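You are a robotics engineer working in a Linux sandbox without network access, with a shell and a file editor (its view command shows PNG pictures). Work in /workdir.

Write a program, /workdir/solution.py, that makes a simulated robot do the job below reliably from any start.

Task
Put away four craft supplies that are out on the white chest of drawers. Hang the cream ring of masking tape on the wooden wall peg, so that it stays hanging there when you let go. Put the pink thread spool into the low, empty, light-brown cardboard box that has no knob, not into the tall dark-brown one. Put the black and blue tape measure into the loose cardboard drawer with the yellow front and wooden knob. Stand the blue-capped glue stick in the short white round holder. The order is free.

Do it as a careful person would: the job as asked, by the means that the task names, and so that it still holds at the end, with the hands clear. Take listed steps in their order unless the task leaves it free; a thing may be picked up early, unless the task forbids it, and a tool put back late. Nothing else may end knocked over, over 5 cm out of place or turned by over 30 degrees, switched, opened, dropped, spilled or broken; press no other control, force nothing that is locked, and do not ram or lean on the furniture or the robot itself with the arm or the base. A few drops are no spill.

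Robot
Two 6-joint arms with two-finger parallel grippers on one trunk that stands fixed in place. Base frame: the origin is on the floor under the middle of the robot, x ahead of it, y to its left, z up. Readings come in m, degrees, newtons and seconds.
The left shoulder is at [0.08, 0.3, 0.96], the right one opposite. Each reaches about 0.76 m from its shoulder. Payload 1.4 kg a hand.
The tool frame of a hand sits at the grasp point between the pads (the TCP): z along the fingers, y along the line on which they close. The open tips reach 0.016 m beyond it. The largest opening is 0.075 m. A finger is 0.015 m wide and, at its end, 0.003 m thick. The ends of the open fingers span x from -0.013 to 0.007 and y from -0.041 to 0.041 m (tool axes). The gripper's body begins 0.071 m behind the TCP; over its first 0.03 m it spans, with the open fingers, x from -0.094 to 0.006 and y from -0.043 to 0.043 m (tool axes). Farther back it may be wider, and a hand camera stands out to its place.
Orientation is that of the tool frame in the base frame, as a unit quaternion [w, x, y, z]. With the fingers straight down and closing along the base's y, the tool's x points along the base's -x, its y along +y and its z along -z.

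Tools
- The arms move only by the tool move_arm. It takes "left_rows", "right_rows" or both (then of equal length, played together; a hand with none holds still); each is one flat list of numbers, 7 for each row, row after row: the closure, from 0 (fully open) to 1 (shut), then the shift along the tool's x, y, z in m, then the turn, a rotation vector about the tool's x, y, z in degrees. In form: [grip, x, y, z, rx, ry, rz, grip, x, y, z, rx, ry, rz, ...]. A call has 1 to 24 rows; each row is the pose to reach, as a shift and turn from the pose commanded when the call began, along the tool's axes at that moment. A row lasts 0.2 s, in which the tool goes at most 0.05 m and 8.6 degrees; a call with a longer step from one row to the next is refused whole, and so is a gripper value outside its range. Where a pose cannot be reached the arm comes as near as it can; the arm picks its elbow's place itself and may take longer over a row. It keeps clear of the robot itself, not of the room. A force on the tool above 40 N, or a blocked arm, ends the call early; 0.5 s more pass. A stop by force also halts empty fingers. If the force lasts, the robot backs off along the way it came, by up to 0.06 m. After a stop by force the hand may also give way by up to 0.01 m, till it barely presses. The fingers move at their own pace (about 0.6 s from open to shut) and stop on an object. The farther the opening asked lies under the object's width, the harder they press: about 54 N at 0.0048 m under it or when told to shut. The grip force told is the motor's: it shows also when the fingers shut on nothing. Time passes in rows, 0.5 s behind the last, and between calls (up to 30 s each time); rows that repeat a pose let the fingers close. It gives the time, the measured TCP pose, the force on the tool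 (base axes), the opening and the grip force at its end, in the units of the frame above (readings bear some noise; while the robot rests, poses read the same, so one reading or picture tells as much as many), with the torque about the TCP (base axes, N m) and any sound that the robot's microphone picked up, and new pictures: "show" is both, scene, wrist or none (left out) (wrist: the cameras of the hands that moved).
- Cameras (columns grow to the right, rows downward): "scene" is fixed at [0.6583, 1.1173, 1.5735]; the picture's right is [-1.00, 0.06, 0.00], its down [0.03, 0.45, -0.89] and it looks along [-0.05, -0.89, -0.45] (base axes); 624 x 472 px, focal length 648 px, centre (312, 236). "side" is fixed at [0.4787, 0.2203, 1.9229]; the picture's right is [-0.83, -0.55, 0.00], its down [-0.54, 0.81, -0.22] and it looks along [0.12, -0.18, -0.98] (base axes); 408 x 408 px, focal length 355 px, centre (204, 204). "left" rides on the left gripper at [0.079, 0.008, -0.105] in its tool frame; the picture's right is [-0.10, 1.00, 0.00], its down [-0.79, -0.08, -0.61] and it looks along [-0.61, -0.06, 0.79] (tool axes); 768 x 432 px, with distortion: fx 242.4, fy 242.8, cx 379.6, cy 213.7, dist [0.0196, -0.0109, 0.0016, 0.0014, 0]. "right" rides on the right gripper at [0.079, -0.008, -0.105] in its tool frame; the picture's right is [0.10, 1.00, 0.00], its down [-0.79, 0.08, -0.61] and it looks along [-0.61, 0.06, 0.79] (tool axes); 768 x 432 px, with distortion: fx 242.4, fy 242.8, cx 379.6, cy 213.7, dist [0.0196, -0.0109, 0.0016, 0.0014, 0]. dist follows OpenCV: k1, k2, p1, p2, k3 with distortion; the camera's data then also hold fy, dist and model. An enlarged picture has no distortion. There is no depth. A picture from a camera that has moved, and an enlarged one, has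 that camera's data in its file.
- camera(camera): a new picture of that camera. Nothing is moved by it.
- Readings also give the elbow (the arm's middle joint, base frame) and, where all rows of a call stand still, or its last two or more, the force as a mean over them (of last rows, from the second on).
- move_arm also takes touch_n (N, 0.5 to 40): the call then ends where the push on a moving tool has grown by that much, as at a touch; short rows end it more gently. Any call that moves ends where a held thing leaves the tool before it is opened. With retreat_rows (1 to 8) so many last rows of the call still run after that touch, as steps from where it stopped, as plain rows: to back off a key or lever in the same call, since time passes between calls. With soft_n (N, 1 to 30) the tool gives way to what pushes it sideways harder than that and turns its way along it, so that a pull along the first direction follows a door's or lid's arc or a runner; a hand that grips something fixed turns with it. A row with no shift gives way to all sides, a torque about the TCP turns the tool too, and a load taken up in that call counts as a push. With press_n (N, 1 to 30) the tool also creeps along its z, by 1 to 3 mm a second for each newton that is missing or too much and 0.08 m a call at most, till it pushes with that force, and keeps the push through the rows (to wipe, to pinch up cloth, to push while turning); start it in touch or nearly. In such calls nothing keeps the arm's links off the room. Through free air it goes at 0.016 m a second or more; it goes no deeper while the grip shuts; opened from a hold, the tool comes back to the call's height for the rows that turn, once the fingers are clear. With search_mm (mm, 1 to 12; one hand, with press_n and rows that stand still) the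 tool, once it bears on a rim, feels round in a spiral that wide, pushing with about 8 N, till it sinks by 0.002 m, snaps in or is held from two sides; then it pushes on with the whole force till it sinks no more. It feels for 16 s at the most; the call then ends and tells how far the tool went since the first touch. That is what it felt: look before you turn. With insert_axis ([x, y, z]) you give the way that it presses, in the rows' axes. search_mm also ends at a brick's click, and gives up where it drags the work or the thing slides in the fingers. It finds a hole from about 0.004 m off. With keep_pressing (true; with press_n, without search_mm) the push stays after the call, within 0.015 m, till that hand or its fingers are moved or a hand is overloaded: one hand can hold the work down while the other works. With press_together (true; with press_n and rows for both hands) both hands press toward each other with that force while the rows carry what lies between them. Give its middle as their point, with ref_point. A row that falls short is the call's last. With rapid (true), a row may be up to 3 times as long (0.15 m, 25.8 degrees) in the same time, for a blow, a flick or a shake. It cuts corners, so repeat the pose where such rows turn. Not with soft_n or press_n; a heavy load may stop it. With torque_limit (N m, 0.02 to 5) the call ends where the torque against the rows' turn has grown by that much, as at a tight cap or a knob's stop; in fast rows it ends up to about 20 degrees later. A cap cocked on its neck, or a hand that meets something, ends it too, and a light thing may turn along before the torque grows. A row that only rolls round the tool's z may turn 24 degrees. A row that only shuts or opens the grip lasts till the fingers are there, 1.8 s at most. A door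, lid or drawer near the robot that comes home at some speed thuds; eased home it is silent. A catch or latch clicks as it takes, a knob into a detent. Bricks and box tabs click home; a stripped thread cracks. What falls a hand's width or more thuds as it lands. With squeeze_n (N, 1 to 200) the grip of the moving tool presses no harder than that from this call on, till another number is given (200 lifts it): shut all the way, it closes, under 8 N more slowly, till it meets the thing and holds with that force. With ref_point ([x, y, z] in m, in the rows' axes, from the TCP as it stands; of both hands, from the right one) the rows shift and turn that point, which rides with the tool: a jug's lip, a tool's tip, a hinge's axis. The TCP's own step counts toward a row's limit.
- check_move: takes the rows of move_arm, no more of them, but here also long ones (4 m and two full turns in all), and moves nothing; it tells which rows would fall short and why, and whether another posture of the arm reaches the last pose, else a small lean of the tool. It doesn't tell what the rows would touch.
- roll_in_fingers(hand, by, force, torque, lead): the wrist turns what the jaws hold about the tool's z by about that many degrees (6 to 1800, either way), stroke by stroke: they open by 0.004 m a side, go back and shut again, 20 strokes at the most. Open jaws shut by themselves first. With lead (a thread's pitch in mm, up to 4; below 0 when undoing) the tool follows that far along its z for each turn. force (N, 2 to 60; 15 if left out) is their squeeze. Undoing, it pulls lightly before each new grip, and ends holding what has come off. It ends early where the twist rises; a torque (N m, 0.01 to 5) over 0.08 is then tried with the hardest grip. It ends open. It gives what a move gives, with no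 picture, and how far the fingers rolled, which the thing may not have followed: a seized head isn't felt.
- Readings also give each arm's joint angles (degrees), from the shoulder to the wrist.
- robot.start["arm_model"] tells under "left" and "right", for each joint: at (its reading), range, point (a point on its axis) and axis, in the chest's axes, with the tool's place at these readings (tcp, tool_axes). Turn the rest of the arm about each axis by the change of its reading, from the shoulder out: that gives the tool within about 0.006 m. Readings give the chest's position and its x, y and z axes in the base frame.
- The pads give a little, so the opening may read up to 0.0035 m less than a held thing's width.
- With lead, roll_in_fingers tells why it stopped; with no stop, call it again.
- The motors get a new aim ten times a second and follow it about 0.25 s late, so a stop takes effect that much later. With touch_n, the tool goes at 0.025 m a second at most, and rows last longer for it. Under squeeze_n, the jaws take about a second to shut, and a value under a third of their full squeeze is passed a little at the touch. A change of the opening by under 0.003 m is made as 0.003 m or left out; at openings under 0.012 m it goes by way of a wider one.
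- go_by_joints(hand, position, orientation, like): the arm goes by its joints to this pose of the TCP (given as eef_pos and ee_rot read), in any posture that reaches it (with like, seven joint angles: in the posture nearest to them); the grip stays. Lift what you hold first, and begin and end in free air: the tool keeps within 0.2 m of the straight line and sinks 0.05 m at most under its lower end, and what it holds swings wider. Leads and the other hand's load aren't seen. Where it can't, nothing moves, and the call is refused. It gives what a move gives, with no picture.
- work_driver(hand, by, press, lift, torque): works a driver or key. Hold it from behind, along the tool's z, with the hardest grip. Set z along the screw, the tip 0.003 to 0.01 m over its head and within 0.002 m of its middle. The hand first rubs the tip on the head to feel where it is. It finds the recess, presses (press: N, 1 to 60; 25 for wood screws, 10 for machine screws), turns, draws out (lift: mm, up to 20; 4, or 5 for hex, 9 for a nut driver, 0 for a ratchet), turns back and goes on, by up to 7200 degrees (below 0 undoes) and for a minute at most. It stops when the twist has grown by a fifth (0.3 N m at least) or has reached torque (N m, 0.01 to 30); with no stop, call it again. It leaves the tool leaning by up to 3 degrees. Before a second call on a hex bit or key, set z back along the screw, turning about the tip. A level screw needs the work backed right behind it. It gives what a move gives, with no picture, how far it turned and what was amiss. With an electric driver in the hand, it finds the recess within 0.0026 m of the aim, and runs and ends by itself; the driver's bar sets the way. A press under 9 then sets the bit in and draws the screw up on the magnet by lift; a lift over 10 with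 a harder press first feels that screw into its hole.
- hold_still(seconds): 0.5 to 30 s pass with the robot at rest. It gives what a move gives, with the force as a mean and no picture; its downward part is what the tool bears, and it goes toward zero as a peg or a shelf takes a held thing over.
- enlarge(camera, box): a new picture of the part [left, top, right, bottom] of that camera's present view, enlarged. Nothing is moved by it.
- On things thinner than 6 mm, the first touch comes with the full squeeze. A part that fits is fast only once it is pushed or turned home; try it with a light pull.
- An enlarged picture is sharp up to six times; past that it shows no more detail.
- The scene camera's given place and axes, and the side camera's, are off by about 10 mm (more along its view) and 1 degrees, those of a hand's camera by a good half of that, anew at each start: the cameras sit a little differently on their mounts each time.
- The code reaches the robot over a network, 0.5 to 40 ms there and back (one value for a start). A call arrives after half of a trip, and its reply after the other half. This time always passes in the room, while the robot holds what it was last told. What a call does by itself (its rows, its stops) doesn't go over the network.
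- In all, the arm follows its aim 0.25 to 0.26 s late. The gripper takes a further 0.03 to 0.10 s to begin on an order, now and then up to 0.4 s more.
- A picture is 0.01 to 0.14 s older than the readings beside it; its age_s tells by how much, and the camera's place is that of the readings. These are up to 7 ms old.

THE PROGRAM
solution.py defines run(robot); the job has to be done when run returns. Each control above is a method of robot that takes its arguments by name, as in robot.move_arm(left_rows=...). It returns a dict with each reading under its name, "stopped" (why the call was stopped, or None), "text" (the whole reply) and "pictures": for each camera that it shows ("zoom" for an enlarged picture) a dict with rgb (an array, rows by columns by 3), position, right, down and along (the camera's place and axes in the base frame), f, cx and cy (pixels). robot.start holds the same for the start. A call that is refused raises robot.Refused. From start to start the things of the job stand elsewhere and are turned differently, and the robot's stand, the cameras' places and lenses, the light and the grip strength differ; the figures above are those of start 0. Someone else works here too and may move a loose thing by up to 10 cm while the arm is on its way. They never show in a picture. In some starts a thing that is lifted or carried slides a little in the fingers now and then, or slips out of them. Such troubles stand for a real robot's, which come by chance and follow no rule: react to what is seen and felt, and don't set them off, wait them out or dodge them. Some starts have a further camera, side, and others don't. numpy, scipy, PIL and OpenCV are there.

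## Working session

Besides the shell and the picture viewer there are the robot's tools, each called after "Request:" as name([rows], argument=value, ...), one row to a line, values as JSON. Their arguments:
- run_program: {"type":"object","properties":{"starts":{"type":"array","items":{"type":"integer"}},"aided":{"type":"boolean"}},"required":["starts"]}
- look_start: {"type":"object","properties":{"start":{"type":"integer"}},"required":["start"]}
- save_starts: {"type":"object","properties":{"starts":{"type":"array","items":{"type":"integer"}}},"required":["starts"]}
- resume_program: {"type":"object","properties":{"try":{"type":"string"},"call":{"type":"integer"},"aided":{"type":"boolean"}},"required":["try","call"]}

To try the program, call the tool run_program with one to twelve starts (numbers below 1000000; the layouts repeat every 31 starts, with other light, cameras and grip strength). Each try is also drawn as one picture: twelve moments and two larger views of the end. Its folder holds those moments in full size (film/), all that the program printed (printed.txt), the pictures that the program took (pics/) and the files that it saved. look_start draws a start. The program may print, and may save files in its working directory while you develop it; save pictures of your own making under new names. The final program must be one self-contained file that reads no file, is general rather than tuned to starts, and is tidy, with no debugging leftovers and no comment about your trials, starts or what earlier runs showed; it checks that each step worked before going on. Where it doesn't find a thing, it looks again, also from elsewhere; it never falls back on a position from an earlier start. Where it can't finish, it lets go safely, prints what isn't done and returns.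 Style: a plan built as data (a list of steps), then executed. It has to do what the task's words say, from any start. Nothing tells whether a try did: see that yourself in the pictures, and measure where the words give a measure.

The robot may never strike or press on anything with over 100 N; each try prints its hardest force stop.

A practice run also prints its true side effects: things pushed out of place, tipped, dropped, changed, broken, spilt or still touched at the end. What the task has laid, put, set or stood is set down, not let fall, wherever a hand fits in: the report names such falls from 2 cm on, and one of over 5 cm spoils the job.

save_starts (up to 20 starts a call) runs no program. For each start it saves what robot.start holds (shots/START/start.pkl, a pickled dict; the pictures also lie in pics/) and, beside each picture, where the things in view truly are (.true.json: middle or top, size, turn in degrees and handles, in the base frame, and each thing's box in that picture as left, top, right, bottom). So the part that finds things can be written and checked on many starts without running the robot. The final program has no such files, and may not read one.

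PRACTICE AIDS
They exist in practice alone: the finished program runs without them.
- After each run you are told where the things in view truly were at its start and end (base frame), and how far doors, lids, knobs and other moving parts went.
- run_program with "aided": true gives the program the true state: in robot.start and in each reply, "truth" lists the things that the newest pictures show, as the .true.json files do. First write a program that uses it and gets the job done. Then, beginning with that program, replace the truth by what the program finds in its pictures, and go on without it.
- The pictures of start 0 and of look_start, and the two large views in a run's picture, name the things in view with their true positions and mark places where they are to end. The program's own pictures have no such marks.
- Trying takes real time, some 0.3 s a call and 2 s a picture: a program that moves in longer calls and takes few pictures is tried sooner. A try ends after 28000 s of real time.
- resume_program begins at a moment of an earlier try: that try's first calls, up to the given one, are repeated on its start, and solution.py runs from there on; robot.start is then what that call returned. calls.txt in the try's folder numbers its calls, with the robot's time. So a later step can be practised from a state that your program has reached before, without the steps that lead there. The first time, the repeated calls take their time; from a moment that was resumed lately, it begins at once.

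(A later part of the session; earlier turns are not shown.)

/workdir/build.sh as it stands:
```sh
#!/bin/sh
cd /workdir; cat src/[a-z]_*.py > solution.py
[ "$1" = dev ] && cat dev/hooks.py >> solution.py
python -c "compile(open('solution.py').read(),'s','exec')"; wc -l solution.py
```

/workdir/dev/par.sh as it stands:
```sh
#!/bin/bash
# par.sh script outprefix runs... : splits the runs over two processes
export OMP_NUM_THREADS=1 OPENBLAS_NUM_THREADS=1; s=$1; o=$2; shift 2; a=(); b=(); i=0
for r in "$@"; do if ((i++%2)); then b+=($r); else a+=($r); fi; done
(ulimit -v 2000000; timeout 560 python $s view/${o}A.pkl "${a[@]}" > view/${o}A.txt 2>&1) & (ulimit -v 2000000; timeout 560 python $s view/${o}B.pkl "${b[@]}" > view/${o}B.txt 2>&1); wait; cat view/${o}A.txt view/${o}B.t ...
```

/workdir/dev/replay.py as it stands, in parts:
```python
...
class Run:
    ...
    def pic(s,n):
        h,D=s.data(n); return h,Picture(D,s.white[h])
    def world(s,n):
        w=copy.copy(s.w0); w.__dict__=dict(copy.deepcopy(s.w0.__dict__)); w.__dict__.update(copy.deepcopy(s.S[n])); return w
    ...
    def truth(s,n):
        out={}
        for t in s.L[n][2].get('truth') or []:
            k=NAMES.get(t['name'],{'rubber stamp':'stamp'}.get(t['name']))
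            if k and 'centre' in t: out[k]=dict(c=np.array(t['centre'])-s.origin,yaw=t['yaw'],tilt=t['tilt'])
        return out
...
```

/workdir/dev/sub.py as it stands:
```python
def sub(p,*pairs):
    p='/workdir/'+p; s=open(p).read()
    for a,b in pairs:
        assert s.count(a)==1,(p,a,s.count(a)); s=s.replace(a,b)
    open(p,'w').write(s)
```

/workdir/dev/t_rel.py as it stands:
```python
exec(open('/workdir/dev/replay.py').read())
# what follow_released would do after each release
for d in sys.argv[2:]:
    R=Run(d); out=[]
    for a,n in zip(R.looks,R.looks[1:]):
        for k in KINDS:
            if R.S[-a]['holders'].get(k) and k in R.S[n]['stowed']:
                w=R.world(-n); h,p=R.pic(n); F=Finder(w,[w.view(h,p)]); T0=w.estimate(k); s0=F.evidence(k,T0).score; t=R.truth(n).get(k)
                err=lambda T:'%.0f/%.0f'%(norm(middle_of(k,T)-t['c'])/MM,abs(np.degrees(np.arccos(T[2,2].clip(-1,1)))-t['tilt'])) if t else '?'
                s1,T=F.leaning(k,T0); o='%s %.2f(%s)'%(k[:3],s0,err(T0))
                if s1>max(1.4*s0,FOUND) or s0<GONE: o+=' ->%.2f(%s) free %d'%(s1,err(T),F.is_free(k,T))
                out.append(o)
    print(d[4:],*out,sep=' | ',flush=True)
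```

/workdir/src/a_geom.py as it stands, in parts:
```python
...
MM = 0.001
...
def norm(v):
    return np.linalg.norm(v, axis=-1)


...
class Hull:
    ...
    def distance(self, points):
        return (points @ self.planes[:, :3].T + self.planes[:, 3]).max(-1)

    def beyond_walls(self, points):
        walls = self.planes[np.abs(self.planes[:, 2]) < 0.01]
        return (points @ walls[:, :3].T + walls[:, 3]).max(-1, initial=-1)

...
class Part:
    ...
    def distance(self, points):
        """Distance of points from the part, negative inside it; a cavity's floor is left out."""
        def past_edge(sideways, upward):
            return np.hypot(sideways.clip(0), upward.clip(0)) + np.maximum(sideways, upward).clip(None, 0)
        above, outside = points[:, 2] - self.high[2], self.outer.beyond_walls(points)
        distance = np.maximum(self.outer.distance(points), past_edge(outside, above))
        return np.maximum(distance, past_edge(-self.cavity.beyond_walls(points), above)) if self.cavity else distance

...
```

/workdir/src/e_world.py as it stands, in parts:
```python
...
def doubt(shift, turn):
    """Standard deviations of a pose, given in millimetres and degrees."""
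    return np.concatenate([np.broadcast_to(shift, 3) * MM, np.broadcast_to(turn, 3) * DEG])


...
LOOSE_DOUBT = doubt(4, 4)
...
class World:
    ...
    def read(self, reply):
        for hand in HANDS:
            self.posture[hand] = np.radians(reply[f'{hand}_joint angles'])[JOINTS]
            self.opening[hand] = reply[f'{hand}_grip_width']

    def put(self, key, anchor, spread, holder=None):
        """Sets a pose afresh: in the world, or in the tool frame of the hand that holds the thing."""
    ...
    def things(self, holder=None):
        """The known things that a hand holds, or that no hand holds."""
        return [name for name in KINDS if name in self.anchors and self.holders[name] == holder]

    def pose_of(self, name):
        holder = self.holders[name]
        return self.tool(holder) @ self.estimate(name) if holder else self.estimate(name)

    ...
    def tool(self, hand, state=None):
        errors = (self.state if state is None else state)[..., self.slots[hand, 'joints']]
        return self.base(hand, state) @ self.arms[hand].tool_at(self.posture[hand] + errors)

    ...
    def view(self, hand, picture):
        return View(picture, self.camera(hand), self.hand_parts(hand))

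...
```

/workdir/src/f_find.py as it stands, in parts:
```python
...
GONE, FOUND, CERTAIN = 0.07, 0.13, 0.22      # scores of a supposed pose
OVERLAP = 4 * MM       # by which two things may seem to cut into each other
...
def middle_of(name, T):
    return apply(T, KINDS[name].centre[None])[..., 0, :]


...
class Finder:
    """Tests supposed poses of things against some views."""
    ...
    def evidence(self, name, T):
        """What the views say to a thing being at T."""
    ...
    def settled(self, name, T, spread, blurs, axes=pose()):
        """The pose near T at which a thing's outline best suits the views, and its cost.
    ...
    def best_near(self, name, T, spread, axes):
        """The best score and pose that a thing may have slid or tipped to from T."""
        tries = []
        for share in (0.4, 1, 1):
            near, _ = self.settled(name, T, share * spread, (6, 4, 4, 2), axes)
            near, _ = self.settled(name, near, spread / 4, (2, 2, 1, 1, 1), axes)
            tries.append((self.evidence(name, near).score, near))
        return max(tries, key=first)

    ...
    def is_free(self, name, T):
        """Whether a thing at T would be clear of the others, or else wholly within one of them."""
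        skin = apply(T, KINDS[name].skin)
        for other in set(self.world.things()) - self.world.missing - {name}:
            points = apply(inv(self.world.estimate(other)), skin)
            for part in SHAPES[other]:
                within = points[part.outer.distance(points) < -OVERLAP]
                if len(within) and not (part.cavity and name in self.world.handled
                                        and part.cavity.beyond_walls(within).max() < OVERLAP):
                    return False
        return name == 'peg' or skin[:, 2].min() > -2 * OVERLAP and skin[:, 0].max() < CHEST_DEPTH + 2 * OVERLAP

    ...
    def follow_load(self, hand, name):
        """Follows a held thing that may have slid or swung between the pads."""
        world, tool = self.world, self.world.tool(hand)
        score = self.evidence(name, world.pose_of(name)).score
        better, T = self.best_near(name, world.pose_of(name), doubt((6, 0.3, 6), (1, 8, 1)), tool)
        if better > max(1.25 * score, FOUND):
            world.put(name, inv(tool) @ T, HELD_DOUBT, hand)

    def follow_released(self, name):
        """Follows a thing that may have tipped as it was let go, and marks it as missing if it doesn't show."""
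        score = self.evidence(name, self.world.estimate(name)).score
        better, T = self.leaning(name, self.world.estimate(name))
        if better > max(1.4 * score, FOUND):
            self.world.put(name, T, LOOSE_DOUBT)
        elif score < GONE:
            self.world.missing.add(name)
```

```bash
cd /workdir && export OMP_NUM_THREADS=1 OPENBLAS_NUM_THREADS=1 && python - <<'E'
exec(open('/workdir/dev/sub.py').read())
sub('src/f_find.py',
("""        \"\"\"Whether a thing at T would be clear of the others, or else wholly within one of them.\"\"\"
""","""        \"\"\"Whether a thing at T would be clear of the others, or else within the walls of one of them.\"\"\"
"""),
("""                within = points[part.outer.distance(points) < -OVERLAP]
                if len(within) and not (part.cavity and name in self.world.handled
                                        and part.cavity.beyond_walls(within).max() < OVERLAP):
                    return False
""","""                if part.outer.distance(points).min() < -OVERLAP:
                    under_rim = points[points[:, 2] < part.high[2] - OVERLAP]
                    if not (part.cavity and name in self.world.handled
                            and part.cavity.beyond_walls(under_rim).max() < OVERLAP):
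                        return False
"""),
("""        if better > max(1.4 * score, FOUND):
            self.world.put(name, T, LOOSE_DOUBT)
""","""        if better > max(1.4 * score, FOUND) and self.is_free(name, T):
            self.world.put(name, T, LOOSE_DOUBT)
"""))
E
cat > dev/t_wide.py <<'E'
exec(open('/workdir/dev/replay.py').read())
# wide search for the held pose
for d in sys.argv[2:]:
    R=Run(d); out=[]; cnt={}
    for n in R.looks:
        w=R.world(-n); h=R.L[n][1]['camera']
        for k in w.things(h):
            cnt[k]=cnt.get(k,0)+1
            if cnt[k]>2 and not ('218' in d and k=='glue'): continue
            _,p=R.pic(n); F=Finder(w,[w.view(h,p)]); T0=w.pose_of(k); s0=F.evidence(k,T0).score; t=R.truth(n).get(k)
            err=lambda T:'%.0f/%.0f'%(norm(middle_of(k,T)-t['c'])/MM,abs(np.degrees(np.arccos(T[2,2].clip(-1,1)))-t['tilt'])) if t else '?'
            s1,T=F.best_near(k,T0,doubt((12,0.3,12),(1,22,1)),w.tool(h)); o='%s %.2f'%(k[:3],s0)
            if s1>max(1.15*s0,FOUND) or '218' in d: o+='(%s)->%.2f(%s)'%(err(T0),s1,err(T))
            out.append(o)
    print(d[4:],*out,sep='|',flush=True)
E
dev/par.sh dev/t_wide.py r $(ls runs | grep -E "01[23]_")
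```

```text
start107|mea 0.39|mea 0.33|glu 0.28|glu 0.39|spo 0.28|spo 0.26|rin 0.60|rin 0.40
start124|mea 0.53|mea 0.49|glu 0.24|glu 0.30|spo 0.27|spo 0.23|rin 0.35|rin 0.17
start132|mea 0.46(1/2)->0.54(1/6)|mea 0.43|glu 0.28|glu 0.35|spo 0.40|spo 0.36|rin 0.47|rin 0.38
start146|mea 0.42|mea 0.34|glu 0.24|glu 0.33|spo 0.23|spo 0.30|rin 0.25|rin 0.15
start156|mea 0.26|mea 0.24|glu 0.38|glu 0.50|spo 0.31|spo 0.34|rin 0.43|rin 0.39
start177|mea 0.31|mea 0.26|glu 0.37|glu 0.43|spo 0.29|spo 0.34|rin 0.41|rin 0.29
start201|mea 0.50|mea 0.51|glu 0.28|glu 0.35|spo 0.23|spo 0.23|rin 0.61|rin 0.29
start203|mea 0.43|mea 0.37|glu 0.36|glu 0.43|spo 0.26|spo 0.27|rin 0.40|rin 0.21
start205|mea 0.50|mea 0.47|glu 0.36|glu 0.41|spo 0.37|spo 0.31|rin 0.44|rin 0.28
start218|mea 0.32(1/1)->0.35(1/12)|mea 0.28(2/0)->0.30(2/4)|glu 0.22(2/1)->0.22(11/4)|glu 0.29(3/0)->0.31(3/0)|glu 0.29(1/1)->0.30(4/3)|glu 0.30(1/0)->0.32(1/2)|glu 0.34(2/0)->0.31(5/14)|glu 0.25(24/37)->0.39(2/1)|glu 0.31(23/35)->0.32(19/25)|glu 0.29(23/39)->0.28(19/26)|glu 0.28(22/39)->0.26(19/25)|glu 0.30(24/37)->0.31(20/24)|glu 0.24(23/28)->0.24(14/21)|glu 0.25(23/28)->0.25(16/21)|glu 0.27(22/36)->0.29(19/25)|glu 0.27(22/39)->0.26(18/24)|glu 0.25(22/39)->0.32(20/25)|glu 0.27(22/38)->0.27(19/25)|glu 0.28(22/38)->0.29(18/25)|glu 0.33(23/8)->0.52(3/2)|glu 0.34(23/8)->0.52(3/1)|glu 0.30(21/26)->0.32(19/24)|glu 0.29(21/28)->0.31(19/25)|glu 0.31(21/28)->0.34(18/25)|glu 0.27(21/26)->0.27(19/25)|glu 0.31(21/30)->0.37(3/2)|glu 0.29(21/10)->0.43(2/2)|glu 0.30(21/10)->0.43(3/2)|glu 0.28(22/9)->0.38(20/19)|glu 0.27(21/10)->0.29(18/19)|glu 0.27(6/13)->0.39(3/2)|glu 0.26(6/12)->0.40(2/1)|glu 0.27(7/14)->0.41(3/0)|glu 0.42(6/14)->0.44(2/1)|glu 0.31(6/14)->0.25(15/9)|rin 0.39(1/0)->0.36(1/1)|rin 0.31(3/1)->0.18(2/2)
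start225|mea 0.46(1/1)->0.56(5/0)|mea 0.46|glu 0.31|glu 0.35|spo 0.32|spo 0.34|rin 0.41
start239|mea 0.45|mea 0.43|glu 0.28|glu 0.38|spo 0.30|spo 0.35|rin 0.47|rin 0.23
start115|mea 0.46|mea 0.39|glu 0.32|glu 0.33|spo 0.23|spo 0.26|rin 0.57|rin 0.33
start127|mea 0.25|mea 0.35|glu 0.28(2/1)->0.34(1/1)|glu 0.36|spo 0.26|spo 0.25|rin 0.41|rin 0.35
start133|mea 0.37|mea 0.37|glu 0.18|glu 0.30|spo 0.31|spo 0.28|rin 0.47|rin 0.38
start155|mea 0.32|mea 0.26|glu 0.21|glu 0.26|spo 0.25|spo 0.25|rin 0.40|rin 0.29
start158|mea 0.33|mea 0.26|glu 0.19|glu 0.27|spo 0.27|spo 0.27|rin 0.39|rin 0.21
start187|mea 0.34|mea 0.34|glu 0.41|glu 0.46|spo 0.26|spo 0.25(2/1)->0.29(8/7)|rin 0.48|rin 0.39
start202|mea 0.46|mea 0.48|glu 0.35|glu 0.41|spo 0.21|spo 0.23|rin 0.37|rin 0.22
start204|mea 0.31|mea 0.29|glu 0.31|glu 0.35|spo 0.36|spo 0.36|rin 0.41|rin 0.33
start217|mea 0.52|mea 0.50|glu 0.32|glu 0.36|spo 0.29|spo 0.28|rin 0.53|rin 0.36
start220|mea 0.42|mea 0.34|glu 0.29|glu 0.31|spo 0.24|spo 0.24|rin 0.49|rin 0.31
start238|mea 0.38|mea 0.37|glu 0.39|glu 0.41|spo 0.32|spo 0.42|rin 0.49|rin 0.35
start248|mea 0.22(13/0)->0.46(3/0)|mea 0.31|glu 0.45|glu 0.49|spo 0.25|spo 0.24|rin 0.42|rin 0.36
```

```bash
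cd /workdir && dev/par.sh dev/t_rel.py r $(ls runs | grep -E "01[123]_" | while read r; do [ -f runs/$r/snap.pkl ] && echo $r; done) | grep -- "->"
```

```text
start106 | mea 0.39(4/0) | glu 0.11(2/1) ->0.29(27/30) free 0 | spo 0.29(1/0) | rin 0.20(2/1)
start112 | mea 0.49(3/0) | glu 0.17(4/0) ->0.35(26/30) free 0 | spo 0.26(2/1) | rin 0.31(1/2)
start124 | mea 0.55(5/0) | glu 0.09(5/1) ->0.14(9/10) free 1 | spo 0.20(8/14) ->0.31(3/1) free 1 | rin 0.02(27/7) ->0.06(12/14) free 1
start132 | mea 0.45(4/0) | glu 0.11(2/0) ->0.16(15/19) free 0 | spo 0.26(3/1) ->0.37(10/3) free 1 | rin 0.27(2/1)
start218 | mea 0.36(4/1) | glu 0.15(4/1) | glu 0.15(18/2) ->0.42(5/11) free 1 | glu 0.06(13/3) ->0.17(28/40) free 0 | rin 0.25(1/0)
start239 | mea 0.40(4/0) | glu 0.14(2/0) ->0.44(21/30) free 0 | spo 0.34(2/1) | rin 0.17(3/1)
start115 | mea 0.33(5/0) | glu 0.12(2/1) | spo 0.34(3/1) | rin 0.07(24/6) ->0.27(7/2) free 1
start158 | mea 0.33(4/1) | glu 0.09(3/1) ->0.14(14/17) free 0 | spo 0.30(1/1) | rin 0.23(3/1)
start204 | mea 0.32(5/0) | glu 0.10(2/1) ->0.15(14/18) free 0 | spo 0.35(3/3) | rin 0.29(2/1)
start248 | mea 0.42(6/0) | glu 0.29(5/1) | spo 0.00(11/0) ->0.35(4/8) free 1 | rin 0.30(2/1)
```

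```bash
cd /workdir && python - <<'E'
exec(open('/workdir/dev/sub.py').read())
sub('src/f_find.py',
("for share in (0.4, 1, 1):\n            near, _ = self.settled(name, T, share * spread, (6, 4, 4, 2), axes)\n            near, _ = self.settled(name, near, spread / 4, (2, 2, 1, 1, 1), axes)",
 "for share in (0.2, 0.5, 1, 1):\n            near, _ = self.settled(name, T, share * spread, (6, 4, 4, 2), axes)\n            near, _ = self.settled(name, near, min(share, 0.5) * spread / 2, (2, 2, 1, 1, 1), axes)"),
("doubt((6, 0.3, 6), (1, 8, 1)), tool)","doubt((12, 0.3, 12), (1, 22, 1)), tool)"))
E
./build.sh dev
```

```text
1783 solution.py
```

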